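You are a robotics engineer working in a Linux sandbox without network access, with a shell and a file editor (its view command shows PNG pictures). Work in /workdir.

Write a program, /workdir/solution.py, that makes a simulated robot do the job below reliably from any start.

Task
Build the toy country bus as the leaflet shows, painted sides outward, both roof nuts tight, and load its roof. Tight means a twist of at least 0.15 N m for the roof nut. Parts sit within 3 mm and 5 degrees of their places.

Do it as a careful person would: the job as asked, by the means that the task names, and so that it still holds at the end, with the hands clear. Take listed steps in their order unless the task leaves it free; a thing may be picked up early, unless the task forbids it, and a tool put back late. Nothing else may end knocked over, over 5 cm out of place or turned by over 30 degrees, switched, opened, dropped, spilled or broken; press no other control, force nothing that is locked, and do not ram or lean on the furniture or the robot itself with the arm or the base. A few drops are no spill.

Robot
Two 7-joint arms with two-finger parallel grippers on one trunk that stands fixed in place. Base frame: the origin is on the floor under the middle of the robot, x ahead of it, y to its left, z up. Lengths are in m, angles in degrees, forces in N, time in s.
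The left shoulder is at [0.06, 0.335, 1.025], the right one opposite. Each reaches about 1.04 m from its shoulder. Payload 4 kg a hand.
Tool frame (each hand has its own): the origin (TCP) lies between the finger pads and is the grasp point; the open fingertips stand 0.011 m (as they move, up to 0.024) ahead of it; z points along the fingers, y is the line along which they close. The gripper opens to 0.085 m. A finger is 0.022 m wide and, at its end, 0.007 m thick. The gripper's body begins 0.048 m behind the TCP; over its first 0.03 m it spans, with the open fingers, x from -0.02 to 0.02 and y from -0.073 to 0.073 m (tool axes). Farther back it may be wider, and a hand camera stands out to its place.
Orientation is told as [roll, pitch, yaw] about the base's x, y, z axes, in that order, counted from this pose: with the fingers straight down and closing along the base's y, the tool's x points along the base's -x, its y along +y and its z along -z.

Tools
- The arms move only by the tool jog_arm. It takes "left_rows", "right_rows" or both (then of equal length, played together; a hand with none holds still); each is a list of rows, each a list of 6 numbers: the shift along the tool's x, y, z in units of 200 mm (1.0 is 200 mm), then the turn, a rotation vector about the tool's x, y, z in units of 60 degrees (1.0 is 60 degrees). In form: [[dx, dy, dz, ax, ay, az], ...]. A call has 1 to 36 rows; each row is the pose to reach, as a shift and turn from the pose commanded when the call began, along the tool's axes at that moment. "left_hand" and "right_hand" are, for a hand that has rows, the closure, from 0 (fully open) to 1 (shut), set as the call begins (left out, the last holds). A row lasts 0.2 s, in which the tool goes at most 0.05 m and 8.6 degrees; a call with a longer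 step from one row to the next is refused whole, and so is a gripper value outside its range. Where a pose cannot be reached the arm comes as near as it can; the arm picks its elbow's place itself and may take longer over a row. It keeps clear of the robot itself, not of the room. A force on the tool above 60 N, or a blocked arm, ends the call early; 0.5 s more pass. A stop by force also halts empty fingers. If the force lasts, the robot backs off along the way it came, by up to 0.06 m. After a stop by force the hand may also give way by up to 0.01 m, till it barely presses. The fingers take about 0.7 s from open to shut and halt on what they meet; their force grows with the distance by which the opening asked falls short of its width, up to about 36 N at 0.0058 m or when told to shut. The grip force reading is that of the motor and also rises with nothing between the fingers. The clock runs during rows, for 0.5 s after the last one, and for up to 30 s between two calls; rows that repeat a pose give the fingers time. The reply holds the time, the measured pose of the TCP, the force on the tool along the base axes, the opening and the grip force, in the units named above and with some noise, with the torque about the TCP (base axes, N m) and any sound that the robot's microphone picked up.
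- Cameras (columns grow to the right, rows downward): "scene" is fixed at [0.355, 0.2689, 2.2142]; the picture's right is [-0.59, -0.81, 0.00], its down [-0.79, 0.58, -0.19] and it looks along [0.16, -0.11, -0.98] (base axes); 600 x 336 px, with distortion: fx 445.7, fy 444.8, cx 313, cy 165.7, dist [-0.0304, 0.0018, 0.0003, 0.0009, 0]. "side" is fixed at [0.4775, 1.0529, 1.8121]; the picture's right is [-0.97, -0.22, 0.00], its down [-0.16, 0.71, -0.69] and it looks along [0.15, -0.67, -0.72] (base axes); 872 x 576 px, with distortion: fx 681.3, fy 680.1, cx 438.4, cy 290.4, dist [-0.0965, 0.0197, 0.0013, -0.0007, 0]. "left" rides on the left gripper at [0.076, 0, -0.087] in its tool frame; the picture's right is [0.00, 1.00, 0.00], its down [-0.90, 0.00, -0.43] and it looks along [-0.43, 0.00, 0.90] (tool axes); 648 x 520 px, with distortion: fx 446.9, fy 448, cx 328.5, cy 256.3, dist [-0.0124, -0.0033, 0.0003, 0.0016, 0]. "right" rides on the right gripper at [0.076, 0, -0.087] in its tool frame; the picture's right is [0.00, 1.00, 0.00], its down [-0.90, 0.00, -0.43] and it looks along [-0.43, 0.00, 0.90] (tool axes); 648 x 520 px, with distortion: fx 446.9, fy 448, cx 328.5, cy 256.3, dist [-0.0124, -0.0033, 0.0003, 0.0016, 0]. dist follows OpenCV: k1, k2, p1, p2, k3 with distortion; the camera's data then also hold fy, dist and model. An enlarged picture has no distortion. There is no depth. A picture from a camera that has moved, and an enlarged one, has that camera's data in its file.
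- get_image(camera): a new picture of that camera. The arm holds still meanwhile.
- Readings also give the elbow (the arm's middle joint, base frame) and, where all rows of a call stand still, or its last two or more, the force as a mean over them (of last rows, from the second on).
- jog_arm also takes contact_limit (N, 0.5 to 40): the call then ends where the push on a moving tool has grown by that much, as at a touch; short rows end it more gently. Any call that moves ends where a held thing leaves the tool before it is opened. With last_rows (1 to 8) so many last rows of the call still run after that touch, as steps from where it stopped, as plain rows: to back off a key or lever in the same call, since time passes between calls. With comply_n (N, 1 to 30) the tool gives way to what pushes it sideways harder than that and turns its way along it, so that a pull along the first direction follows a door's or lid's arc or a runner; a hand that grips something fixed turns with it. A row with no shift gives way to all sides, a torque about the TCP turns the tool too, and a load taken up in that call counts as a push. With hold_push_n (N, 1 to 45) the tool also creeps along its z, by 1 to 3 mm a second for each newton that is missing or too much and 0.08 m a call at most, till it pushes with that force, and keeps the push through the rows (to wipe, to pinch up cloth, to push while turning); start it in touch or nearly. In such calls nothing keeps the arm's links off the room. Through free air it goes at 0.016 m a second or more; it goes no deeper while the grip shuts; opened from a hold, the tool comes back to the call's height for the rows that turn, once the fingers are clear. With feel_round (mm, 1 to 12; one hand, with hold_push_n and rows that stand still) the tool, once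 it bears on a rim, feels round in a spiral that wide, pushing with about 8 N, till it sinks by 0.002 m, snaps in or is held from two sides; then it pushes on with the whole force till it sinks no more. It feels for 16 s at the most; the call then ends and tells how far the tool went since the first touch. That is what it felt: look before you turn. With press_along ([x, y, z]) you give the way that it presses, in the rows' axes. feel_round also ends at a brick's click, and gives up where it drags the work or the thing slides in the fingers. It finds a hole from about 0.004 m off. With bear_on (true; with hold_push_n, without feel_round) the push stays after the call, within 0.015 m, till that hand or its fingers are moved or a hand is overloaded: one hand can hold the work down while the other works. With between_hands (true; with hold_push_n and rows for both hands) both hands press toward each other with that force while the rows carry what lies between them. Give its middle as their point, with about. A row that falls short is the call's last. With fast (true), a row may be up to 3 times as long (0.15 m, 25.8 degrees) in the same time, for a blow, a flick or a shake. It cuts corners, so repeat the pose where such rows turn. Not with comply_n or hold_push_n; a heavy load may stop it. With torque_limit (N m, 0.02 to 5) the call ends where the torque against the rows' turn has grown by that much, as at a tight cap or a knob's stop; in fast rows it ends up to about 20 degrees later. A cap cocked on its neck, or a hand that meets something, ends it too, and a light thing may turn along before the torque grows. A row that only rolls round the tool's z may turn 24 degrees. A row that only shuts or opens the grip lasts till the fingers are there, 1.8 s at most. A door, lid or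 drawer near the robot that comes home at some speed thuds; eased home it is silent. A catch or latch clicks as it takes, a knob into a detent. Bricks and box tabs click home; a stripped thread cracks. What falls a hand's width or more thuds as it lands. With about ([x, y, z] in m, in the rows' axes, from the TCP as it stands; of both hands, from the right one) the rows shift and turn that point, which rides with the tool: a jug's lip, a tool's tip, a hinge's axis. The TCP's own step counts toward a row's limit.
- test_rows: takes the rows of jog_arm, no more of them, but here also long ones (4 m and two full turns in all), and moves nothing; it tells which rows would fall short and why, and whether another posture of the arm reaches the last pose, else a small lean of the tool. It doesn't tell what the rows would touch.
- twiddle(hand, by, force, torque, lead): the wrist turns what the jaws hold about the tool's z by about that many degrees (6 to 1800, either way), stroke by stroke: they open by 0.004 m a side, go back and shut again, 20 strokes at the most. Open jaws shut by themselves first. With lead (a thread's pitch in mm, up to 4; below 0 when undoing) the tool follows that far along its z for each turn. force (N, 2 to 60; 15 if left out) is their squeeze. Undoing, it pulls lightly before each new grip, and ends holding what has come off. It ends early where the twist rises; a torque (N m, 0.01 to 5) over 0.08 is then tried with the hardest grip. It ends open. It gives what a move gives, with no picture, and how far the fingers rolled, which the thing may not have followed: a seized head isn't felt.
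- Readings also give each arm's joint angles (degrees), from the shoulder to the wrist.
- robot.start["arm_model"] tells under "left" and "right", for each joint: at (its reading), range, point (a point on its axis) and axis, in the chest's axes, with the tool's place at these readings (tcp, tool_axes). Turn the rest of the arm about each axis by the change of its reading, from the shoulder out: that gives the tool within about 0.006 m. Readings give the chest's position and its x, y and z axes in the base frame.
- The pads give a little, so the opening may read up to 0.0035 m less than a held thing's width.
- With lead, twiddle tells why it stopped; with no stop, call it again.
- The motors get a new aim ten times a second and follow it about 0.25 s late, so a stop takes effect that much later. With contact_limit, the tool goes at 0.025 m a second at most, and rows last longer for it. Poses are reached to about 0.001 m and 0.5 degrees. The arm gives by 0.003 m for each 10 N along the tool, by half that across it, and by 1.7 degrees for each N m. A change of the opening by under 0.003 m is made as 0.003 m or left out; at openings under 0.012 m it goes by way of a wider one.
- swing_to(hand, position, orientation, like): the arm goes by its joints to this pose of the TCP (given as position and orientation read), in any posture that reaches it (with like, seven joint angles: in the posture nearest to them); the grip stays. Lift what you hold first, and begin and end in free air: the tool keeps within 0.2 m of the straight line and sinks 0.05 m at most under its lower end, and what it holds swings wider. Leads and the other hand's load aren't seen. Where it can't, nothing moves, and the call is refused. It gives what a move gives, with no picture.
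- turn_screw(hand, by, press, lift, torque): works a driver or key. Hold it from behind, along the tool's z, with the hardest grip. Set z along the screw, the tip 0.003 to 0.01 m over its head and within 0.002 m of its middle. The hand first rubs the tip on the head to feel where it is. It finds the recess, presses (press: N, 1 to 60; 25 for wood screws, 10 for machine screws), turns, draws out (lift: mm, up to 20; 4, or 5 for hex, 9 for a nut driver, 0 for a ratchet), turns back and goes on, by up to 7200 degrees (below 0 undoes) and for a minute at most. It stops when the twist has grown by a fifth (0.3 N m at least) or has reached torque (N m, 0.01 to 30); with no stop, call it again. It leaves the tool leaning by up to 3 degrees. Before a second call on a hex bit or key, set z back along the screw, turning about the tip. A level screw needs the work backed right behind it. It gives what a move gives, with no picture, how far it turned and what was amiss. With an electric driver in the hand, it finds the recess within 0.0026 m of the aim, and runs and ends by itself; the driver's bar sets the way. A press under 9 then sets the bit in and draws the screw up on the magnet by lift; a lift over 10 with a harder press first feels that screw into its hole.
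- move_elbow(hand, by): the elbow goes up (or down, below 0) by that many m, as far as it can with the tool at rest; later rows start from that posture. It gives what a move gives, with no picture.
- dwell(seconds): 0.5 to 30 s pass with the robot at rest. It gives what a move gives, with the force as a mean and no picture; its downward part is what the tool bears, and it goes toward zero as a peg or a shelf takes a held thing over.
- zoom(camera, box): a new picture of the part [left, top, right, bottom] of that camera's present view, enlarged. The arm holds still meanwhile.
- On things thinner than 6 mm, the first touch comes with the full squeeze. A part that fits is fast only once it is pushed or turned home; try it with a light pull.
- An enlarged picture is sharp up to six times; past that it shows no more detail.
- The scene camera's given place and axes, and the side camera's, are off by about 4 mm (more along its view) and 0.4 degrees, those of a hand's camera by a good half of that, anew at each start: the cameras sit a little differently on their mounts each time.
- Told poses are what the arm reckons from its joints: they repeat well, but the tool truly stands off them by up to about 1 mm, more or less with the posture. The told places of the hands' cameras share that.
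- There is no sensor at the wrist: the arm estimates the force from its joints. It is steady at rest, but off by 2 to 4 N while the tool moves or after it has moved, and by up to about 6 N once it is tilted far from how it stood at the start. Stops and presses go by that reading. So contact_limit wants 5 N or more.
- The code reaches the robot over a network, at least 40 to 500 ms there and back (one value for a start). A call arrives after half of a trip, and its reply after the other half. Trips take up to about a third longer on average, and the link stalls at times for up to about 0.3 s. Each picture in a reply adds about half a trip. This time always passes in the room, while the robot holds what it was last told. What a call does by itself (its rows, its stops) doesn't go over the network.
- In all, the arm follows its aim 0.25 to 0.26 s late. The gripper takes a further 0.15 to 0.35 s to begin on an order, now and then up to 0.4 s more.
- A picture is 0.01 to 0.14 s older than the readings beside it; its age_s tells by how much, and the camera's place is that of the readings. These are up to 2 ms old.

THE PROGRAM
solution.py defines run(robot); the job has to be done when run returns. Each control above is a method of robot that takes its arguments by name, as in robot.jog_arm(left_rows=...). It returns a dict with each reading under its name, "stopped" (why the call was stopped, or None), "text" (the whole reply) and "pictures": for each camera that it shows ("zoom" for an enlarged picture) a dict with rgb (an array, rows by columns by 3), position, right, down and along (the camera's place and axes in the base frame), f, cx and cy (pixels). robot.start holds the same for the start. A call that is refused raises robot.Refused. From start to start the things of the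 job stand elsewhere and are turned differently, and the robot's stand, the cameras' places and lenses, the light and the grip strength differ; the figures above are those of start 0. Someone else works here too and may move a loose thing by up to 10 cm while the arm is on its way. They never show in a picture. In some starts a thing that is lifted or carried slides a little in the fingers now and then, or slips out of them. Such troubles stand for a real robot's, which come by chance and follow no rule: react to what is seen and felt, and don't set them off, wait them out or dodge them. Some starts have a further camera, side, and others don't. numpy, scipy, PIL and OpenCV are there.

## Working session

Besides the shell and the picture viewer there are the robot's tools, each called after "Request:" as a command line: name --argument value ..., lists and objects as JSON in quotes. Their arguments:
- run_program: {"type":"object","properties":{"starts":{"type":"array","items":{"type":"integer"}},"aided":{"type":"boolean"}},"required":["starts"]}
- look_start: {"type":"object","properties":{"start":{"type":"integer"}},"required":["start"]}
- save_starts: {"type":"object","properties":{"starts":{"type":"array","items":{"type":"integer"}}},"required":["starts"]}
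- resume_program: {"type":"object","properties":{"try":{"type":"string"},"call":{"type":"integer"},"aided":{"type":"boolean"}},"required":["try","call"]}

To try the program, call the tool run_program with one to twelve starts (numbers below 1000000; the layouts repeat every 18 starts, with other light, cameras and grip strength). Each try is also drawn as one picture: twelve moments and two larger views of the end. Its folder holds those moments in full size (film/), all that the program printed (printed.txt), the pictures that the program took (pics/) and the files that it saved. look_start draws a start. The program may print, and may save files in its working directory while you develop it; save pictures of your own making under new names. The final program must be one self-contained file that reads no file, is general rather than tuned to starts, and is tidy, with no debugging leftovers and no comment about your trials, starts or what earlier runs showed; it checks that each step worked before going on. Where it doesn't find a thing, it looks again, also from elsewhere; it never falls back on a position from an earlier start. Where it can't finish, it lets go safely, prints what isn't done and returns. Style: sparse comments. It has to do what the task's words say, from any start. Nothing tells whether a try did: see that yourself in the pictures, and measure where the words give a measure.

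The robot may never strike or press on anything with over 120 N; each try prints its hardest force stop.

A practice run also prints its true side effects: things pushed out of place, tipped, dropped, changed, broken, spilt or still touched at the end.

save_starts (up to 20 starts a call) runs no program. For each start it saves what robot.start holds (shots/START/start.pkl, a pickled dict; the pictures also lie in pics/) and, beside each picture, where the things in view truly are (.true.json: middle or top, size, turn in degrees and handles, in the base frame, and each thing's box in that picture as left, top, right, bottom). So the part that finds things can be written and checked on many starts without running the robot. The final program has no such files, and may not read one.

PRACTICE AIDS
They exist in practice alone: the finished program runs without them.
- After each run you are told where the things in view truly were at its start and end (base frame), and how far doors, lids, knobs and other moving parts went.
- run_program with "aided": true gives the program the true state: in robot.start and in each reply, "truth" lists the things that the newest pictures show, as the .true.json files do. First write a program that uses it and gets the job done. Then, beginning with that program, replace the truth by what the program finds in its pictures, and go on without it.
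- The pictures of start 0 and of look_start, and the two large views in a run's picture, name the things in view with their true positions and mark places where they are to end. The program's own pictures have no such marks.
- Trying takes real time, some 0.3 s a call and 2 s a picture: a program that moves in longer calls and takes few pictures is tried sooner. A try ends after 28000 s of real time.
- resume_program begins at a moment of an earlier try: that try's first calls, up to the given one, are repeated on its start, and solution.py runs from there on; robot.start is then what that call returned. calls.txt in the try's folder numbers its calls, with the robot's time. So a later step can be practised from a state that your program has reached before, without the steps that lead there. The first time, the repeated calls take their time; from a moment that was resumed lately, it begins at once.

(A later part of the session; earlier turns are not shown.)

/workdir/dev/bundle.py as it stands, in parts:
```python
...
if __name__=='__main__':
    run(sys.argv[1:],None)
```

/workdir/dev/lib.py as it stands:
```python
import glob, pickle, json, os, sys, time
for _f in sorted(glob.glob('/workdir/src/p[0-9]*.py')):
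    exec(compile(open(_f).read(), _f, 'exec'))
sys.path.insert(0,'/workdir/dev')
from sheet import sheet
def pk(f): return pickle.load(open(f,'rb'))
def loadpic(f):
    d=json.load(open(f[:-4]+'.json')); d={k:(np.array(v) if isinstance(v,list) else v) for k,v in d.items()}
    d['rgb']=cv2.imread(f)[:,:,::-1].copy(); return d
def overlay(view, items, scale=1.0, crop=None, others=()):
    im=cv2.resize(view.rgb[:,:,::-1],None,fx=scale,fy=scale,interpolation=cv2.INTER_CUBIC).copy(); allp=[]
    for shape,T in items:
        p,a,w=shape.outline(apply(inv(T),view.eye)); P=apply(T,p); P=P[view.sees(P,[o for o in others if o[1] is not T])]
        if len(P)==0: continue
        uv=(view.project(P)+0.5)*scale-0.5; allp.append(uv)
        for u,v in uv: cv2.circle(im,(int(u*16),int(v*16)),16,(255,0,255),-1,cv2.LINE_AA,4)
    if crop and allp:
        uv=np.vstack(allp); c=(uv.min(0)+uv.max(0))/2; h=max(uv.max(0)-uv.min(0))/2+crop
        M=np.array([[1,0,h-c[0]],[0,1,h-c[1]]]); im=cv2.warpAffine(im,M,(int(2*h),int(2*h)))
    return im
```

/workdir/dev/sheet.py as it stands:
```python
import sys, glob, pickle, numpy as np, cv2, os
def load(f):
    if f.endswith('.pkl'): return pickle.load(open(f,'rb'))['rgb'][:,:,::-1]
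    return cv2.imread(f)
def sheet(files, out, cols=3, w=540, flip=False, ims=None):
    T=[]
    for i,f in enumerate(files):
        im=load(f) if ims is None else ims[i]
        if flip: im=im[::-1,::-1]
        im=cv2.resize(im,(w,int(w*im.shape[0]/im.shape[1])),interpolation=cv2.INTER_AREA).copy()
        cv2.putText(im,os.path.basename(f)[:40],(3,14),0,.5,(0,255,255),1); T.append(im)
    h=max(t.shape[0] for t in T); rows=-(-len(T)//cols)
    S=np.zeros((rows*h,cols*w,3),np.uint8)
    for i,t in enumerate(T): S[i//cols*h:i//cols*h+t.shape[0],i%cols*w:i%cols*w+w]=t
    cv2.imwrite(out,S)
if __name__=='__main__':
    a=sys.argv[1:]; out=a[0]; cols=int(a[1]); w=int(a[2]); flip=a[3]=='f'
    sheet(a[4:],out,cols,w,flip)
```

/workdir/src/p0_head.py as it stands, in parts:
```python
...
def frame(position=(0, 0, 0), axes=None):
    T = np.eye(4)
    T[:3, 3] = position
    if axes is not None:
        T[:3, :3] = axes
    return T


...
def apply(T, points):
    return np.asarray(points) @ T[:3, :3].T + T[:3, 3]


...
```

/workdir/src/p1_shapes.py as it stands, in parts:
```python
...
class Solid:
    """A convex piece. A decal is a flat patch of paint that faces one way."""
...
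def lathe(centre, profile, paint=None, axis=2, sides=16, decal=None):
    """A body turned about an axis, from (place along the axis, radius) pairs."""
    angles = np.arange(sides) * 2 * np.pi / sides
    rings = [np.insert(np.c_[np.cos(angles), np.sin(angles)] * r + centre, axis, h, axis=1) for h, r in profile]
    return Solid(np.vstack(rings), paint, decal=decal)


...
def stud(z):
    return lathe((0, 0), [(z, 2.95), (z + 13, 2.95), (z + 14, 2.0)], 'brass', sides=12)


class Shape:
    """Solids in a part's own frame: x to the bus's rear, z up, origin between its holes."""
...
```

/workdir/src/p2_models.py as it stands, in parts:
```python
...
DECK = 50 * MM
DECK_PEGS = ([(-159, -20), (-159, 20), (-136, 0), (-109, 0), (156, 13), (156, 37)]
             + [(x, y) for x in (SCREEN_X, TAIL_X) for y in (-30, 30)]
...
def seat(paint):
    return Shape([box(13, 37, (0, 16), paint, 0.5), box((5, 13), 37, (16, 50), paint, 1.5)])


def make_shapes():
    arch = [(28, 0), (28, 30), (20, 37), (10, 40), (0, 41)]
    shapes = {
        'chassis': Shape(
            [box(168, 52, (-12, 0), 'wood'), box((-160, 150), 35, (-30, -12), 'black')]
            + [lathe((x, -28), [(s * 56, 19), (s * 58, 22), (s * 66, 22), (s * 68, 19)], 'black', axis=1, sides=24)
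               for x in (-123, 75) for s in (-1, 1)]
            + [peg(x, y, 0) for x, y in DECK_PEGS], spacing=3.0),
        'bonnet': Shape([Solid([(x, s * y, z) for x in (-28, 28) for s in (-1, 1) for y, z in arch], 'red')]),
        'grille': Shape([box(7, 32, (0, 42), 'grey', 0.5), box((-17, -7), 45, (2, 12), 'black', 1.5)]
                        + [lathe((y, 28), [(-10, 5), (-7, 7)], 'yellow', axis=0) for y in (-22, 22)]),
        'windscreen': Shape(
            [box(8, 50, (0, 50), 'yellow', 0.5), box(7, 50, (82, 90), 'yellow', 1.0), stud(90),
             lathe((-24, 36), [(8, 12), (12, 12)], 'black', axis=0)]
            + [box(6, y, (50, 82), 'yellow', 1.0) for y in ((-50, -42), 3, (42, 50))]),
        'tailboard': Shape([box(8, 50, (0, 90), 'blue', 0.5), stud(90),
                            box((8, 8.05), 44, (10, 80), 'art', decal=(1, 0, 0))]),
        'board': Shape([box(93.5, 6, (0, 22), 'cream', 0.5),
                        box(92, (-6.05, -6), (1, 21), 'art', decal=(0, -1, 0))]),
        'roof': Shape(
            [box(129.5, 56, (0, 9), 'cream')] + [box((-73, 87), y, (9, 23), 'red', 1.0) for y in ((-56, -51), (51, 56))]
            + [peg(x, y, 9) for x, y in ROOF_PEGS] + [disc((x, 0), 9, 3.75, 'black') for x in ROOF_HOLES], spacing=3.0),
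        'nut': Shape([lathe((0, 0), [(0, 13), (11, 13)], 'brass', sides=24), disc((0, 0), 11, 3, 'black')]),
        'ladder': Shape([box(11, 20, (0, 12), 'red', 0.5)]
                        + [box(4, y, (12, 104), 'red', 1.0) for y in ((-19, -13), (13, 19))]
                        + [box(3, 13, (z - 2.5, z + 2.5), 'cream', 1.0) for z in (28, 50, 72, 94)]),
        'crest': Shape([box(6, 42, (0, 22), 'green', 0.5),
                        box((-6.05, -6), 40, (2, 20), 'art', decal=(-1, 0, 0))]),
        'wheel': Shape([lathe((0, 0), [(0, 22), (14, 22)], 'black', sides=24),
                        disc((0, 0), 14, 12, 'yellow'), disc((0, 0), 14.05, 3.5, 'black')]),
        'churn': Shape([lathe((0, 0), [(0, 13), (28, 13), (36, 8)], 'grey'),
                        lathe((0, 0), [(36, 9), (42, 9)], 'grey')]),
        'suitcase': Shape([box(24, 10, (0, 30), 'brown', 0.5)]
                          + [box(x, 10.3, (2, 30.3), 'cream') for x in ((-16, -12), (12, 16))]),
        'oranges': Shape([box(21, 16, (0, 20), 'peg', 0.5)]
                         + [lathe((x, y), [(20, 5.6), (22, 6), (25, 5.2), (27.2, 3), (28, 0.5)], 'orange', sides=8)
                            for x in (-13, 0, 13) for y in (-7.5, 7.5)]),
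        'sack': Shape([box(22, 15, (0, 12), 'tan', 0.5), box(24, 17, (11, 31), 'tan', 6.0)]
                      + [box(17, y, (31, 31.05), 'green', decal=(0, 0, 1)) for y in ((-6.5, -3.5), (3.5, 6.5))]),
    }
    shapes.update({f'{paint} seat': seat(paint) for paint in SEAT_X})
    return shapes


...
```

View /workdir/v/a.png

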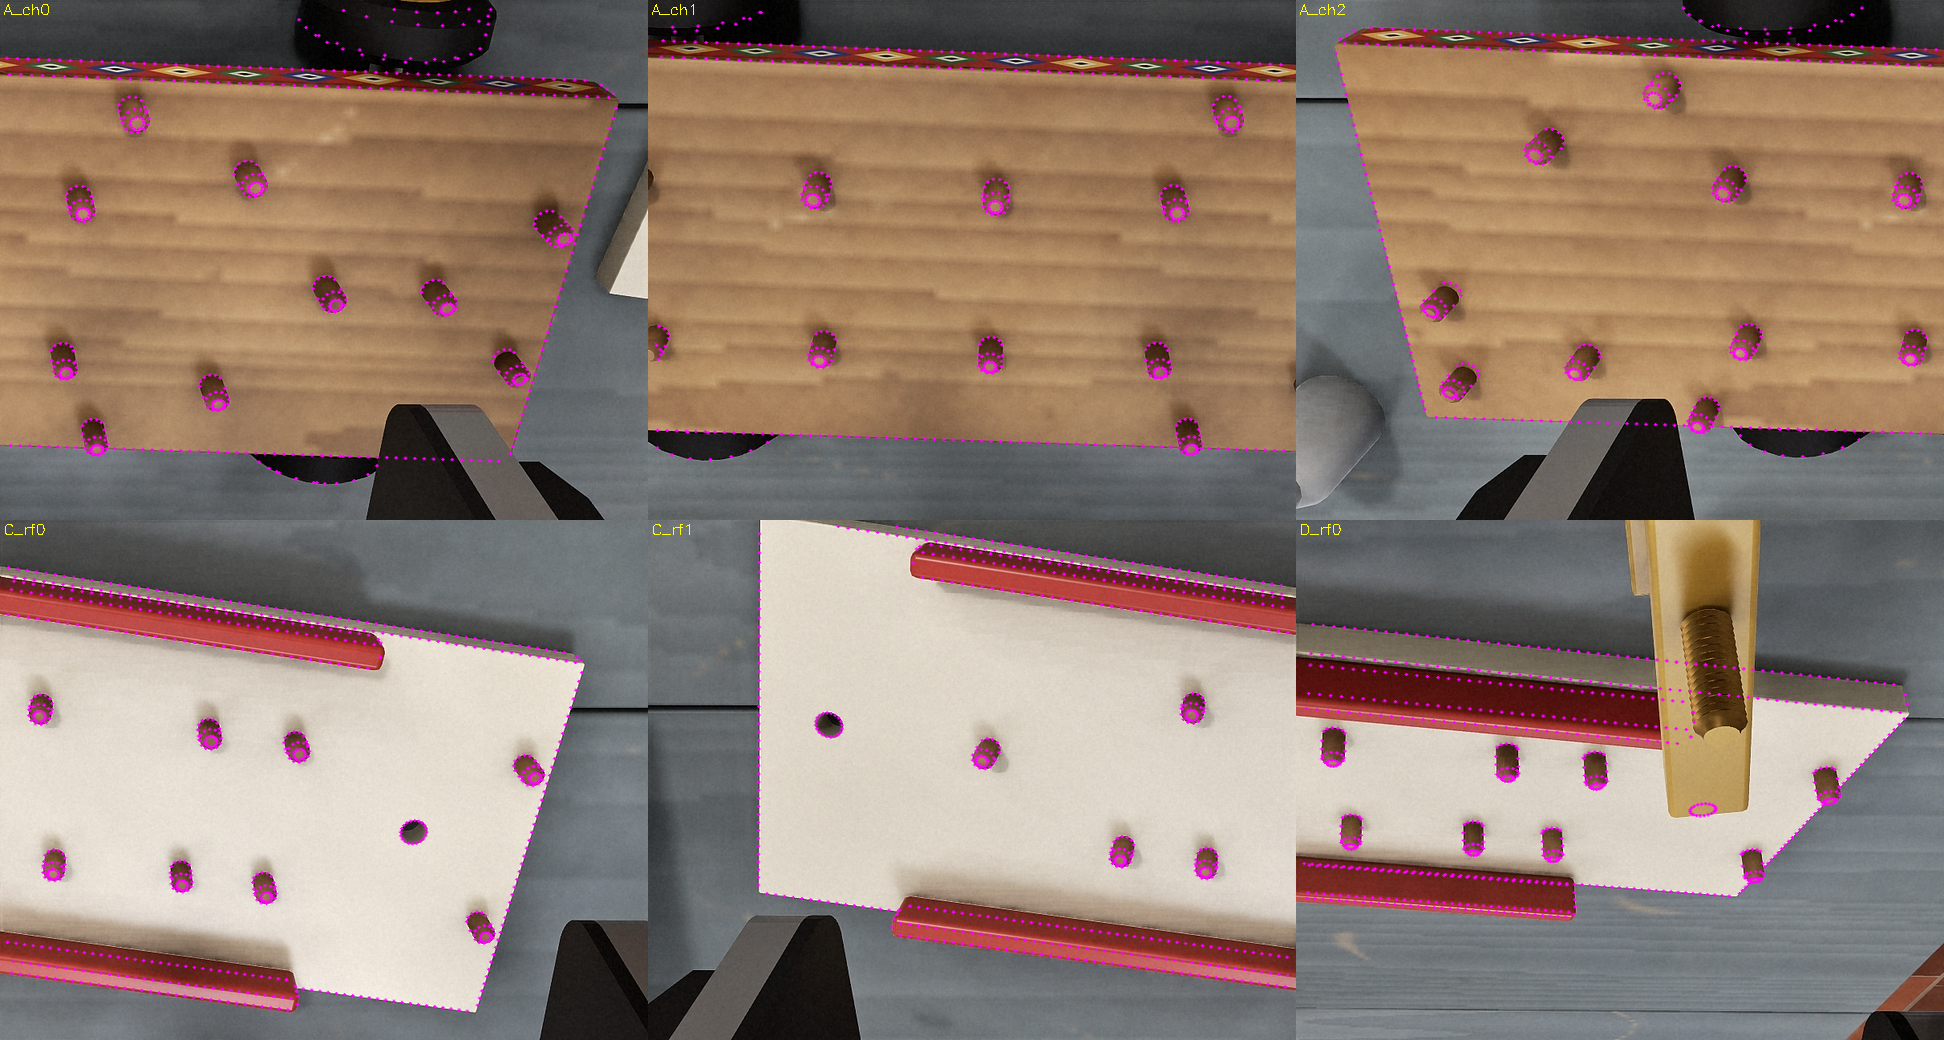

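```bash
cd /workdir/dev; sed -i 's/(156, 13), (156, 37)/(157.5, 13), (157.5, 37)/' ../src/p2_models.py; python3 bundle.py chassis grille windscreen tailboard crest bonnet | grep -v "^  peg -\|^  black"
```

```text
mount [-0.95 -0.96  1.88] [ 0.102  0.095 -0.195]
A [-0.06 -0.27  0.07] [0.004 0.026 0.048]
B [-0.11 -0.14  0.27] [ 0.004 -0.015 -0.052]
E0 [ 0.02 -0.07 -0.27] [-0.018 -0.032  0.006]
E1 [ 0.04  0.13 -0.08] [0.06  0.02  0.024]
E2 [-0.01  0.17 -0.  ] [-0.024 -0.035 -0.041]
F [0.08 0.15 0.09] [-0.02   0.041  0.003]
== chassis [0.7776 0.0743 0.79  ] -92.2
  wood    -167.3  168.3    -52.3   51.5    -11.1    0.0 
  peg 155.8 13.9 d 6.0 6.0 top 9.0
  peg 155.6 37.8 d 6.0 6.0 top 9.0
  peg 122.8 -30.0 d 6.0 6.0 top 9.0
  peg 122.7 29.9 d 6.0 6.0 top 9.0
  peg 38.6 -22.0 d 6.0 6.0 top 9.0
  peg 38.6 22.1 d 6.0 6.0 top 9.0
  peg 80.7 -22.1 d 6.0 6.0 top 9.0
  peg 80.7 22.1 d 6.0 6.0 top 9.0
  peg 93.7 -45.1 d 6.0 6.0 top 9.0
  peg 93.7 45.0 d 6.0 6.0 top 9.0
== grille [0.5865 0.509  0.74  ] -86.0
  grey      -7.3    6.8    -31.3   32.3      0.0   42.3 
  yellow    -9.4   -7.3    -30.4  -16.0     20.5?  34.4?
  yellow    -9.1   -7.2?    15.2?  29.4?    21.1?  35.1?
== windscreen [0.5975 0.4623 0.74  ] -77.3
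  yellow    -8.1    7.9    -49.8   50.1      0.0   44.2 
  yellow    -6.1    5.9    -50.1   50.2     78.9   88.5 
  brass     -3.1    2.9     -3.0    2.3     89.2   99.7 
  yellow    -5.1    5.0    -49.9  -40.0     44.1   81.9?
  yellow    -5.5    5.8     -4.6    1.9     47.6   81.9?
  yellow    -5.5    5.9     40.5   48.5     47.2   81.9?
== tailboard [0.5927 0.3858 0.74  ] -93.6
  blue      -7.9    7.9    -49.9   49.9     -0.0   88.6 
  brass     -3.0    2.8     -3.1    2.9     89.1  100.1 
  art        8.2?   8.2    -44.0   44.3      8.7?  81.7?
== crest [0.5864 0.3203 0.74  ] -56.2
  green     -6.0    5.9    -41.9   41.8      0.0   21.9 
  art       -6.0?  -5.9    -40.1   40.2      0.6   19.9 
== bonnet [0.646  0.2262 0.74  ] -117.9
  red      -28.0?  28.0?   -27.7?  27.7?    -0.0   41.1 
```

View /workdir/v/a.png

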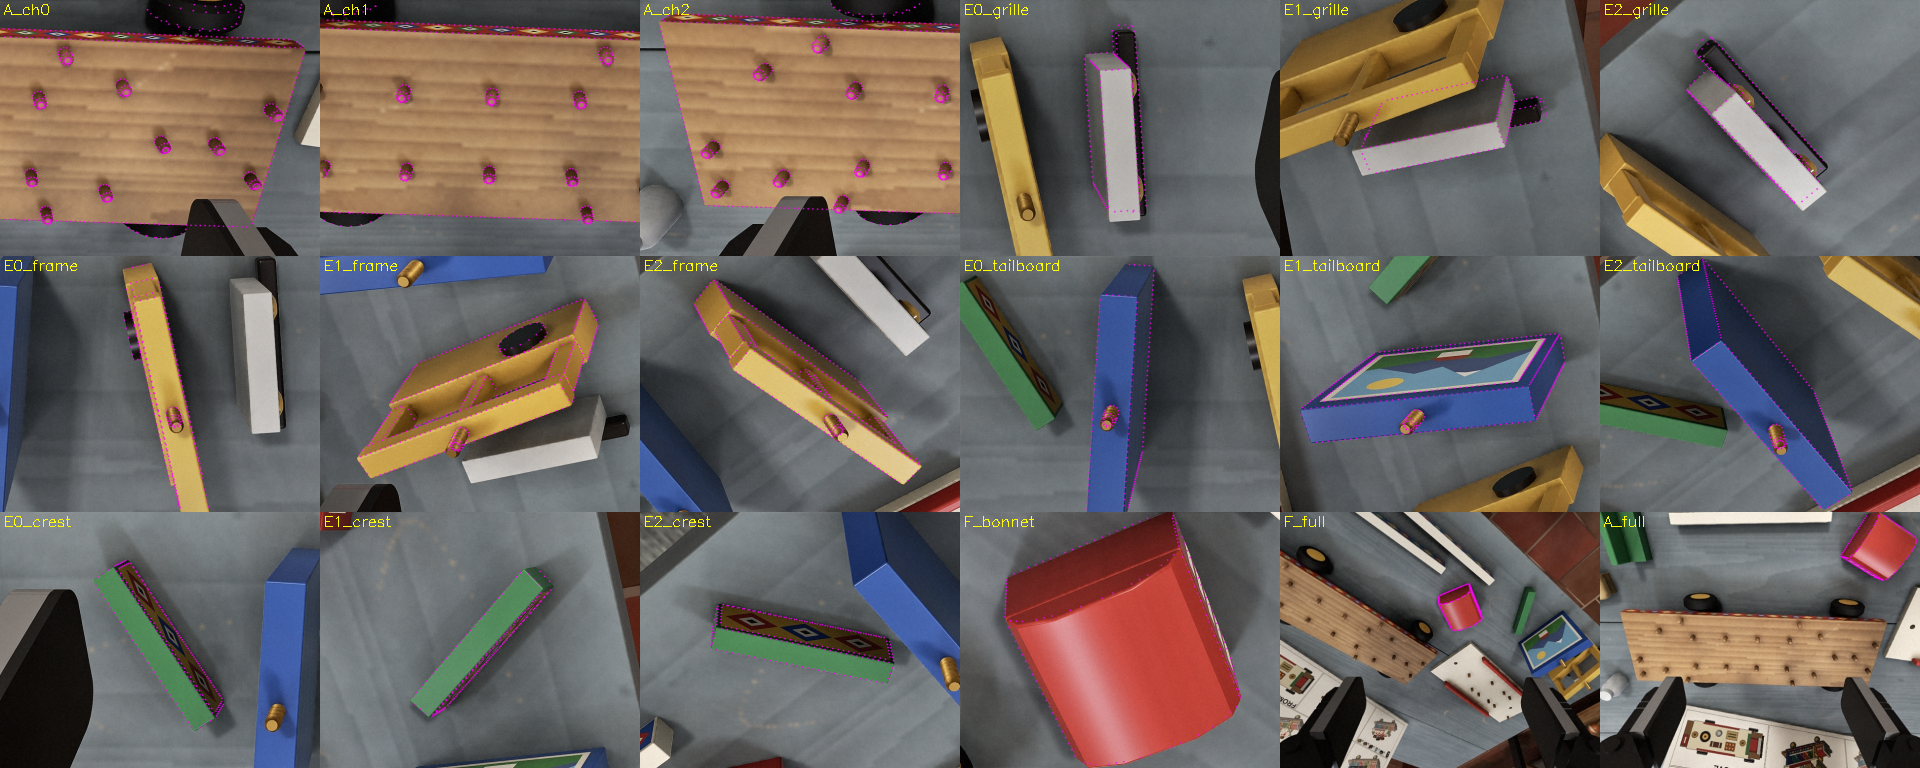

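```bash
cd /workdir; python3 - <<'EOF'
s=open('src/p2_models.py').read()
s=s.replace("box(7, 32, (0, 42), 'grey', 0.5), box((-17, -7), 45, (2, 12)","box(7, 34, (0, 42), 'grey'), box((-17, -7), 45, (1, 10)")
s=s.replace("[box(8, 50, (0, 50), 'yellow', 0.5), box(7, 50, (82, 90), 'yellow', 1.0), stud(90),","[box(8, 50, (0, 44), 'yellow'), box(6, 50, (78, 88), 'yellow', 1.0), stud(88),")
s=s.replace("lathe((-24, 36), [(8, 12), (12, 12)]","lathe((-22, 32), [(8, 12), (12, 12)]")
s=s.replace("box(6, y, (50, 82), 'yellow', 1.0) for y in ((-50, -42), 3, (42, 50))]","box(5, y, (44, 78), 'yellow', 1.0) for y in ((-50, -40), (40, 50))] + [box(3, 3, (44, 78), 'yellow', 1.0)]")
s=s.replace("box(8, 50, (0, 90), 'blue', 0.5), stud(90)","box(8, 50, (0, 88), 'blue'), stud(88)").replace("44, (10, 80), 'art'","44, (8, 80), 'art'")
s=s.replace("(z + 13, 2.95), (z + 14, 2.0)","(z + 15, 2.95), (z + 16, 2.0)")
s=s.replace("arch = [(28, 0), (28, 30), (20, 37), (10, 40), (0, 41)]","arch = [(27, 30), (27, 33), (19, 38), (10, 40.3), (0, 41)]")
s=s.replace("Shape([Solid([(x, s * y, z) for x in (-28, 28)","Shape([box(28, 28, (0, 30), 'red'), Solid([(x, s * y, z) for x in (-27, 27)")
s=s.replace("box(6, 42, (0, 22), 'green', 0.5)","box(6, 42, (0, 22), 'green')").replace("(0, 22), 'cream', 0.5)","(0, 22), 'cream')")
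open('src/p2_models.py','w').write(s)
EOF
cd dev; sed -i 's/^    run(sys.argv\[1:\],None)/    run(sys.argv[1:],None,mount=twist(np.r_[np.array([-.8,-1,2])*MM,np.radians([.1,.1,-.22])]) if not objs[sys.argv[1]][1].startswith("G") else None)/' bundle.py;  python3 bundle.py grille windscreen bonnet; cp ../v/a.png ../v/b.png; python3 bundle.py ladder "teal seat" sack oranges
```

```text
mount [-0.24 -2.25  2.06] [-0.095 -0.009 -0.145]
A [ 0.69 -0.3   0.21] [-0.025 -0.027 -0.017]
B [-0.57 -0.14  0.41] [-0.019 -0.057  0.029]
E0 [-0.17  0.17 -0.02] [-0.002  0.033 -0.008]
E1 [0.09 0.03 0.17] [0.049 0.003 0.048]
E2 [-0.02 -0.06 -0.13] [ 0.     0.017 -0.033]
F [-0.04  0.2  -0.55] [-0.009  0.031 -0.028]
== grille [0.5894 0.5093 0.74  ] -86.0
  grey      -7.4    6.6    -33.6   34.0      0.0   41.7 
  black    -17.1   -7.4    -44.7   44.4      0.8   10.1 
  yellow    -9.6   -6.9?   -29.2? -15.5?    21.0?  34.6?
  yellow    -9.4   -6.9?    15.5?  29.1?    21.2?  35.3?
== windscreen [0.5978 0.4626 0.74  ] -77.3
  yellow    -8.0    7.9    -49.7   50.0     -0.0   43.3 
  yellow    -6.2    5.9    -50.2   50.5     77.7   87.6 
  brass     -2.9    2.7     -3.7    3.2     89.1  103.8 
  black      8.1   12.0    -34.0  -10.0     18.9   43.2 
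  yellow    -5.2    4.9    -49.9  -40.0     42.8   78.0?
  yellow    -5.1    4.6     40.3   50.8     43.5   78.0?
  yellow    -3.9    5.2     -4.0    2.8     44.7   78.0?
== bonnet [0.6459 0.2254 0.74  ] -118.0
  red      -24.3   27.4    -27.8   27.9      0.0   28.5 
  red      -29.4   26.4    -27.9   27.8     25.1   39.9 
mount [0.06 0.33 2.27] [ 0.119 -0.061 -0.013]
G0 [ 0.08  0.08 -0.15] [ 0.005 -0.038  0.021]
G1 [-0.14  0.03 -0.04] [ 0.014 -0.005 -0.035]
G2 [ 0.07 -0.09  0.28] [-0.012  0.039  0.014]
== ladder [ 0.5696 -0.3704  0.74  ] -85.9
  red      -11.3   10.5    -20.0   19.8     -0.0   13.6 
  red       -4.3    3.6    -19.0  -13.1     12.0? 103.7 
  red       -4.4    3.5     13.0   18.8     12.0? 103.6 
  cream     -3.4    4.6    -13.2   13.4     29.7   30.5 
  cream     -3.4    5.5    -13.3?  13.5     49.9   51.5 
  cream     -3.3    3.2    -13.2   13.3     71.6   75.7 
  cream     -3.5    2.7    -13.0   13.1     92.8   97.4 
== teal seat [ 0.5817 -0.296   0.74  ] -73.0
  teal     -12.9   12.8    -37.0   36.8     -0.0   19.7 
  teal       5.1   13.0    -36.7   36.9     16.0?  48.3 
== sack [ 0.697  -0.1431  0.74  ] -81.3
  tan      -21.0   20.9    -13.8   13.8     -0.0   12.0?
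  tan      -22.9   23.6    -16.5   15.9     12.9   30.7 
  green    -17.2   17.0     -6.5   -3.3     31.1?  31.1 
  green    -17.2   16.9      3.6    6.7     31.1?  31.1 
== oranges [ 0.672 -0.235  0.74 ] -100.2
  peg      -20.7   21.2    -16.2   15.7      0.0   21.5 
  orange   -19.0   -7.1    -13.4   -0.8     20.6   28.5 
  orange   -19.3   -7.4      1.3   13.6     19.8?  28.1 
  orange    -5.9    6.3    -13.6   -0.8     20.6   28.5 
  orange    -6.2    5.5      1.3   13.6     19.6   28.2 
  orange     7.0   19.4    -13.9   -0.8     21.6   28.0 
  orange     7.0   19.2      0.7   13.2     20.9   28.3 
```

View /workdir/v/b.png

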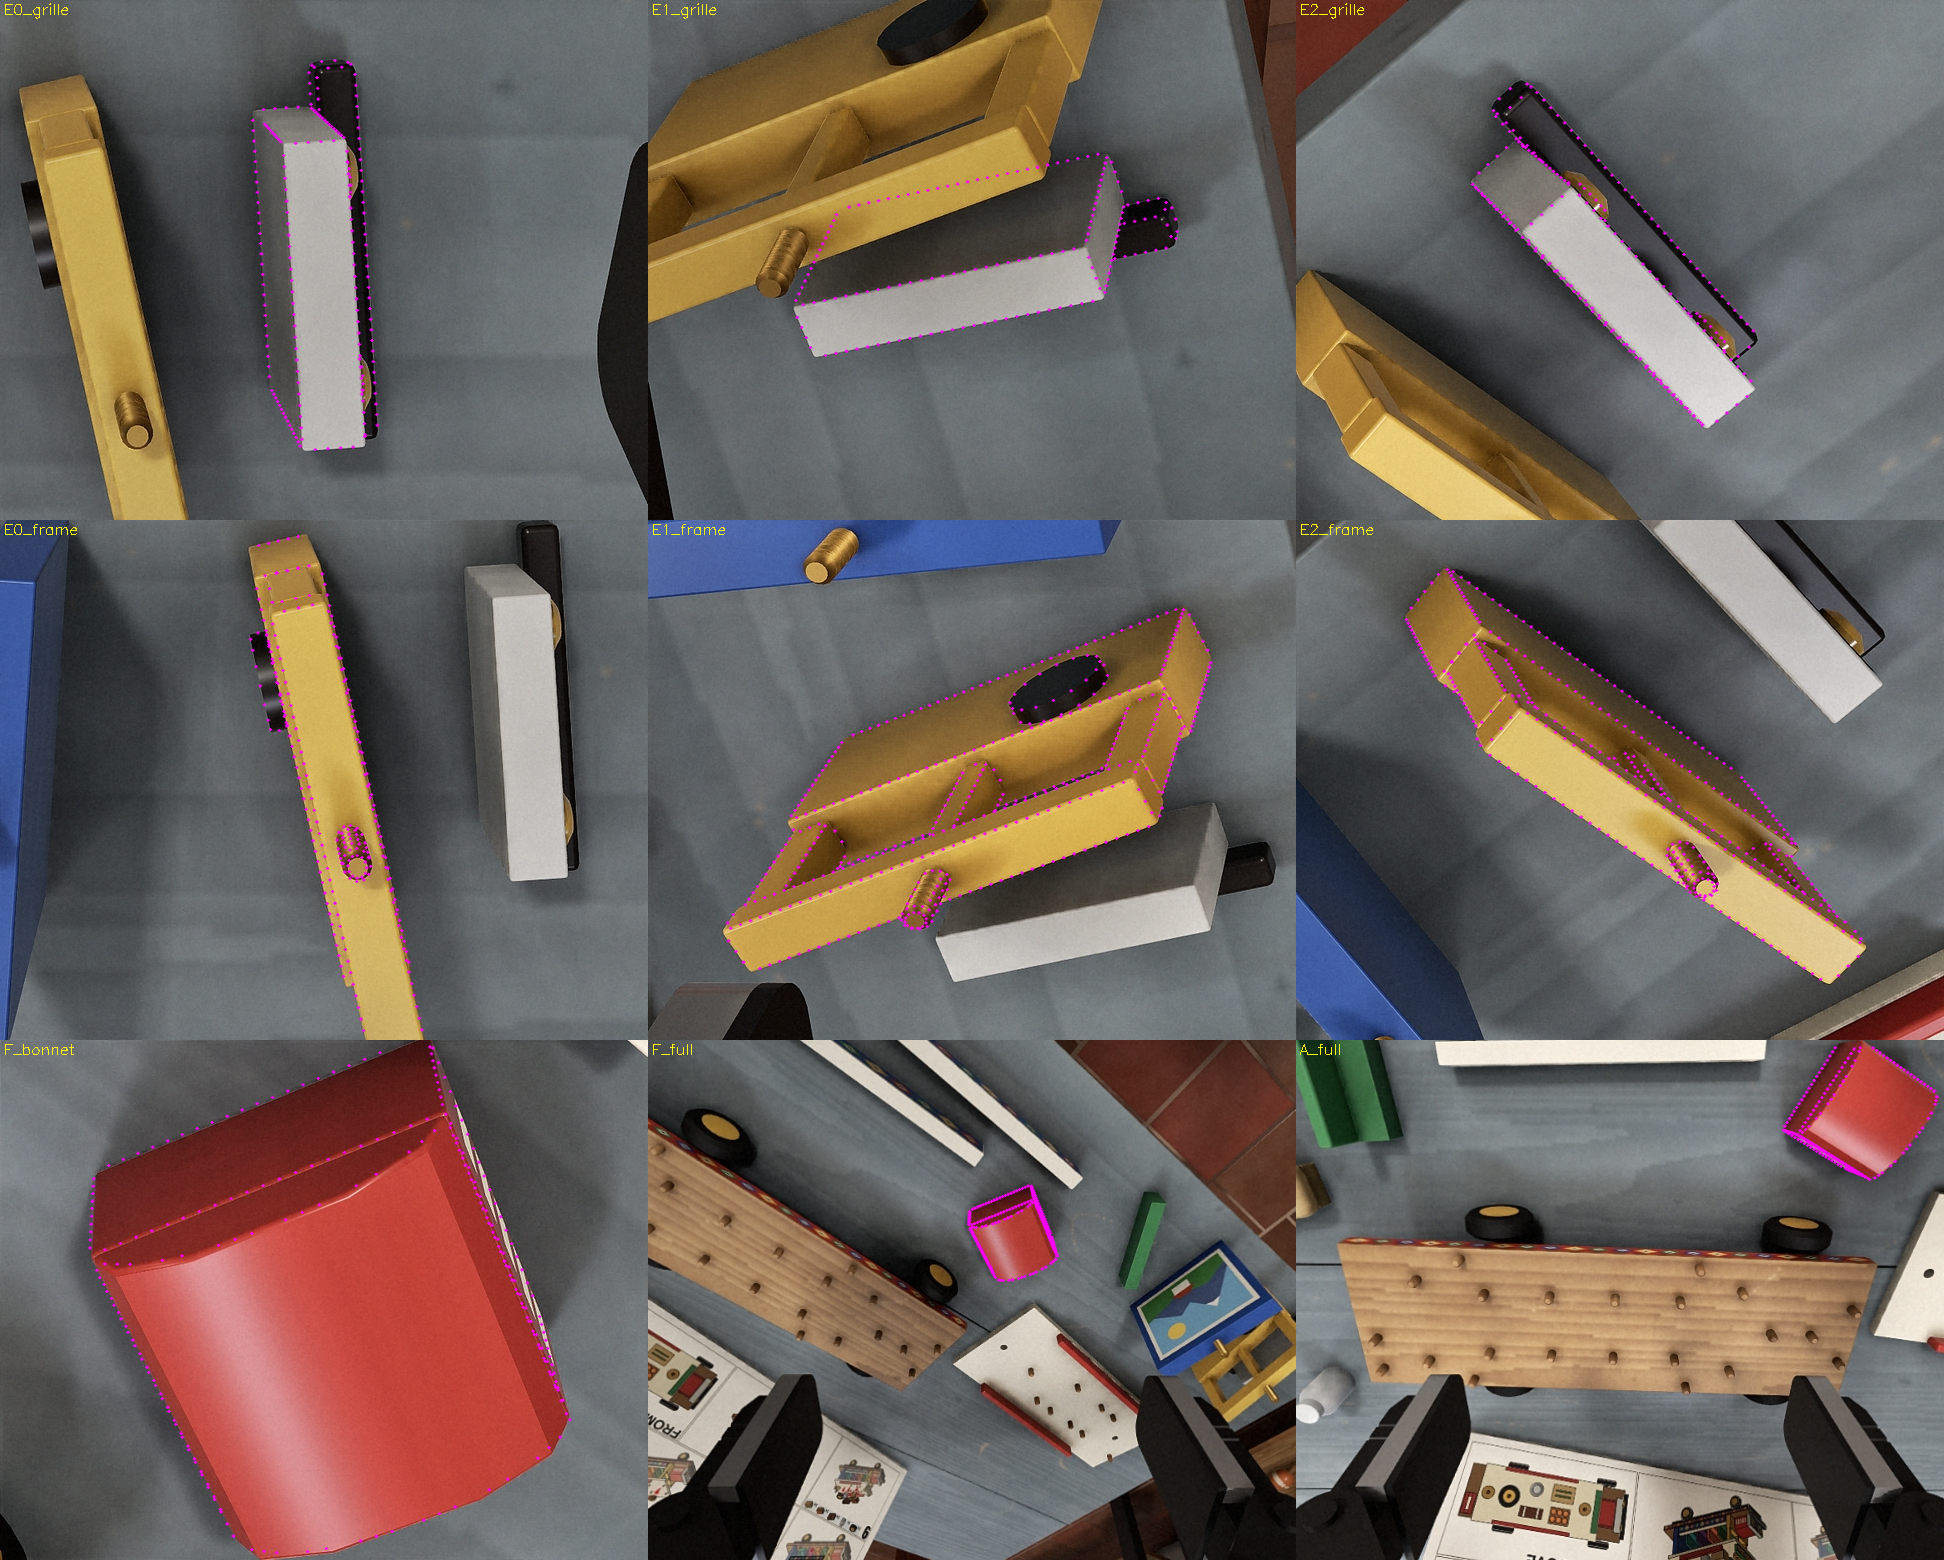

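View /workdir/v/a.png

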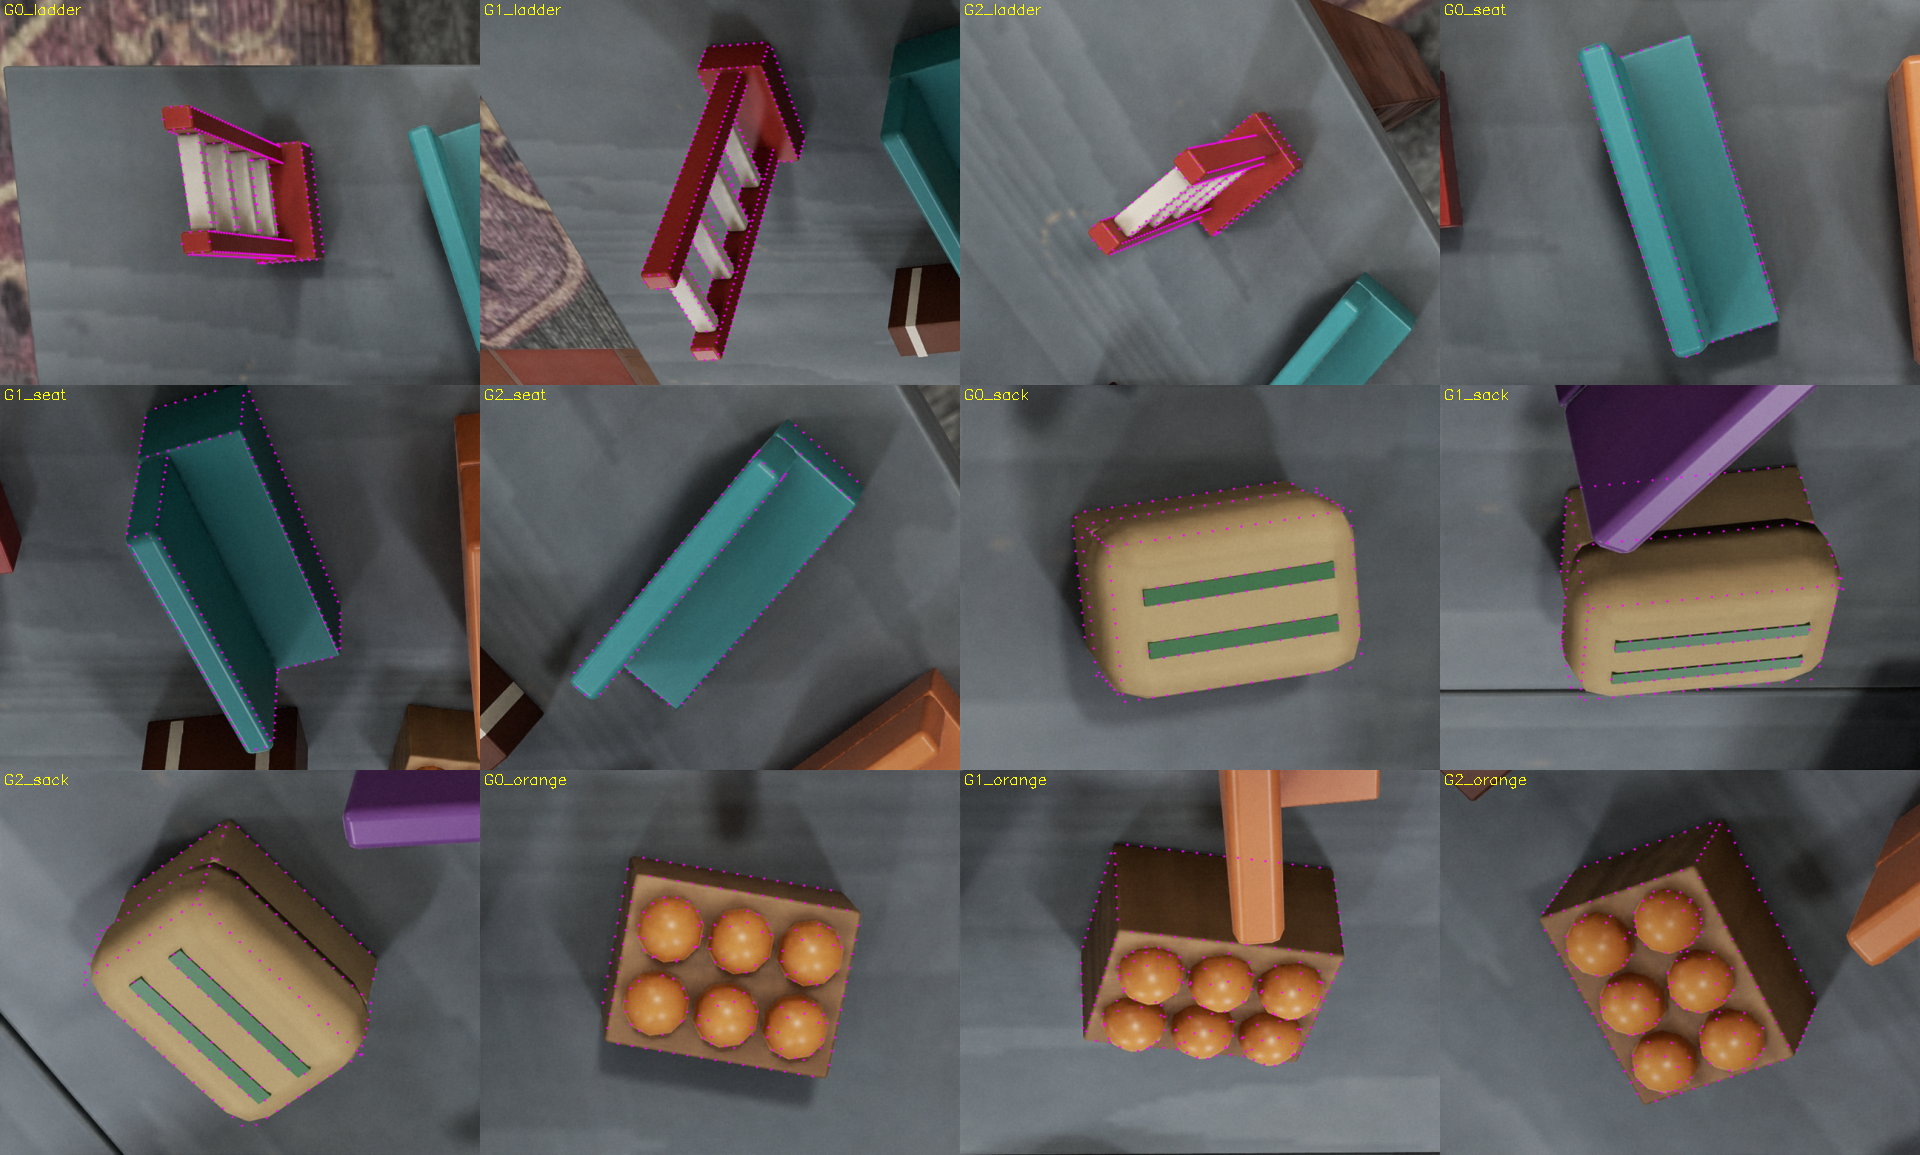

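```bash
cd /workdir; python3 - <<'EOF'
s=open('src/p2_models.py').read()
s=s.replace("box(13, 37, (0, 16), paint, 0.5), box((5, 13), 37, (16, 50), paint, 1.5)","box(13, 37, (0, 20), paint), box((5, 13), 37, (20, 49.5), paint, 2.0)")
s=s.replace("arch = [(27, 30), (27, 33), (19, 38), (10, 40.3), (0, 41)]","arch = [(28, 28), (24.2, 34.5), (14, 39.3), (0, 41)]")
s=s.replace("box(28, 28, (0, 30), 'red'), Solid([(x, s * y, z) for x in (-27, 27)","box(28, 28, (0, 28), 'red'), Solid([(x, s * y, z) for x in (-27.7, 27.7)")
s=s.replace("45, (1, 10)","45, (0.5, 10)").replace("box(3, 3, (44, 78)","box(4.5, 3, (44, 78)")
s=s.replace("box(11, 20, (0, 12), 'red', 0.5)","box(11, 20, (0, 14), 'red')").replace("box(4, y, (12, 104)","box(4, y, (14, 104)").replace("(z - 2.5, z + 2.5), 'cream', 1.0) for z in (28, 50, 72, 94)","(z - 2.5, z + 2.5), 'cream', 1.0) for z in (30, 52, 74, 96)")
s=s.replace("box(21, 16, (0, 20), 'peg', 0.5)","box(21, 16, (0, 22), 'peg')").replace("[(20, 5.6), (22, 6), (25, 5.2), (27.2, 3), (28, 0.5)]","[(22, 6.2), (25, 5.4), (27.3, 3.1), (28.2, 0.5)]").replace("(-7.5, 7.5)","(-7.2, 7.2)")
s=s.replace("box(22, 15, (0, 12), 'tan', 0.5), box(24, 17, (11, 31), 'tan', 6.0)","box(21, 14, (0, 13), 'tan'), box(24, 17, (12.5, 30.5), 'tan', 7.5)")
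s=s.replace("box(168, 52, (-12, 0), 'wood')","box((-167.5, 168.5), 52, (-11.5, 0), 'wood')").replace("(157.5, 13), (157.5, 37)","(155.7, 14), (155.7, 38)")
s=s.replace("[(s * 56, 19), (s * 58, 22), (s * 66, 22), (s * 68, 19)]","[(s * 55.5, 19.5), (s * 58, 22), (s * 66, 22), (s * 68, 19.5)]").replace("for x in (-123, 75)","for x in (-123, 74.5)")
open('src/p2_models.py','w').write(s)
EOF
cd dev; python3 - <<'EOF'
from lib import *
ims=[];lab=[]
for i in range(18):
    s=pk(f'/workdir/shots/{i}/start.pkl')
    p=s['pictures']['left']; 
    print(i,p['rgb'].shape,round(p['f'],1),round(p['cx'],1),round(p['cy'],1),s['left_gripper_width'],s['right_gripper_width'], list(s['pictures']), (apply(inv(frame(s['left_position'],Rotation.from_euler('xyz',s['left_orientation'],degrees=True).as_matrix()@np.diag([-1,1,-1]))),p['position'])*1e3).round(1))
    ims.append(p['rgb'][:,:,::-1]); lab.append(str(i))
sheet(lab,'/workdir/v/a.png',6,320,ims=ims)
EOF
```

```text
0 (520, 648, 3) 446.9 328.5 256.3 0.0851 0.0851 ['scene', 'right', 'left', 'side'] [ 76.   -0.3 -87.2]
1 (520, 648, 3) 446.9 328.5 256.3 0.0851 0.0851 ['scene', 'right', 'left', 'side'] [ 75.4   0.  -86.9]
2 (520, 648, 3) 446.9 328.5 256.3 0.0851 0.0851 ['scene', 'right', 'left', 'side'] [ 75.3  -0.2 -86.9]
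3 (520, 648, 3) 446.9 328.5 256.3 0.0852 0.0852 ['scene', 'right', 'left', 'side'] [ 76.1   0.3 -87.1]
4 (520, 648, 3) 446.9 328.5 256.3 0.0851 0.0851 ['scene', 'right', 'left', 'side'] [ 75.4  -0.2 -86.9]
5 (520, 648, 3) 446.9 328.5 256.3 0.0852 0.0852 ['scene', 'right', 'left', 'side'] [ 75.6  -0.2 -86.7]
6 (520, 648, 3) 446.9 328.5 256.3 0.0851 0.0851 ['scene', 'right', 'left', 'side'] [ 75.4   0.2 -86.7]
7 (520, 648, 3) 446.9 328.5 256.3 0.0852 0.0852 ['scene', 'right', 'left', 'side'] [ 76.    0.1 -87.2]
8 (520, 648, 3) 446.9 328.5 256.3 0.0853 0.0853 ['scene', 'right', 'left', 'side'] [ 76.1   0.3 -86.9]
9 (520, 648, 3) 446.9 328.5 256.3 0.085 0.085 ['scene', 'right', 'left', 'side'] [ 75.3   0.3 -86.9]
10 (520, 648, 3) 446.9 328.5 256.3 0.0852 0.0852 ['scene', 'right', 'left', 'side'] [ 75.7   0.  -87.2]
11 (520, 648, 3) 446.9 328.5 256.3 0.0853 0.0853 ['scene', 'right', 'left', 'side'] [ 75.6  -0.4 -86.8]
12 (520, 648, 3) 446.9 328.5 256.3 0.0853 0.0853 ['scene', 'right', 'left', 'side'] [ 75.7   0.  -86.9]
13 (520, 648, 3) 446.9 328.5 256.3 0.0853 0.0853 ['scene', 'right', 'left', 'side'] [ 75.7   0.1 -87. ]
14 (520, 648, 3) 446.9 328.5 256.3 0.0852 0.0852 ['scene', 'right', 'left', 'side'] [ 75.5   0.3 -87. ]
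15 (520, 648, 3) 446.9 328.5 256.3 0.0853 0.0853 ['scene', 'right', 'left', 'side'] [ 75.3   0.2 -86.8]
16 (520, 648, 3) 446.9 328.5 256.3 0.0853 0.0853 ['scene', 'right', 'left', 'side'] [ 75.7   0.4 -87.1]
17 (520, 648, 3) 446.9 328.5 256.3 0.0853 0.0853 ['scene', 'right', 'left', 'side'] [ 75.5   0.  -86.9]
```

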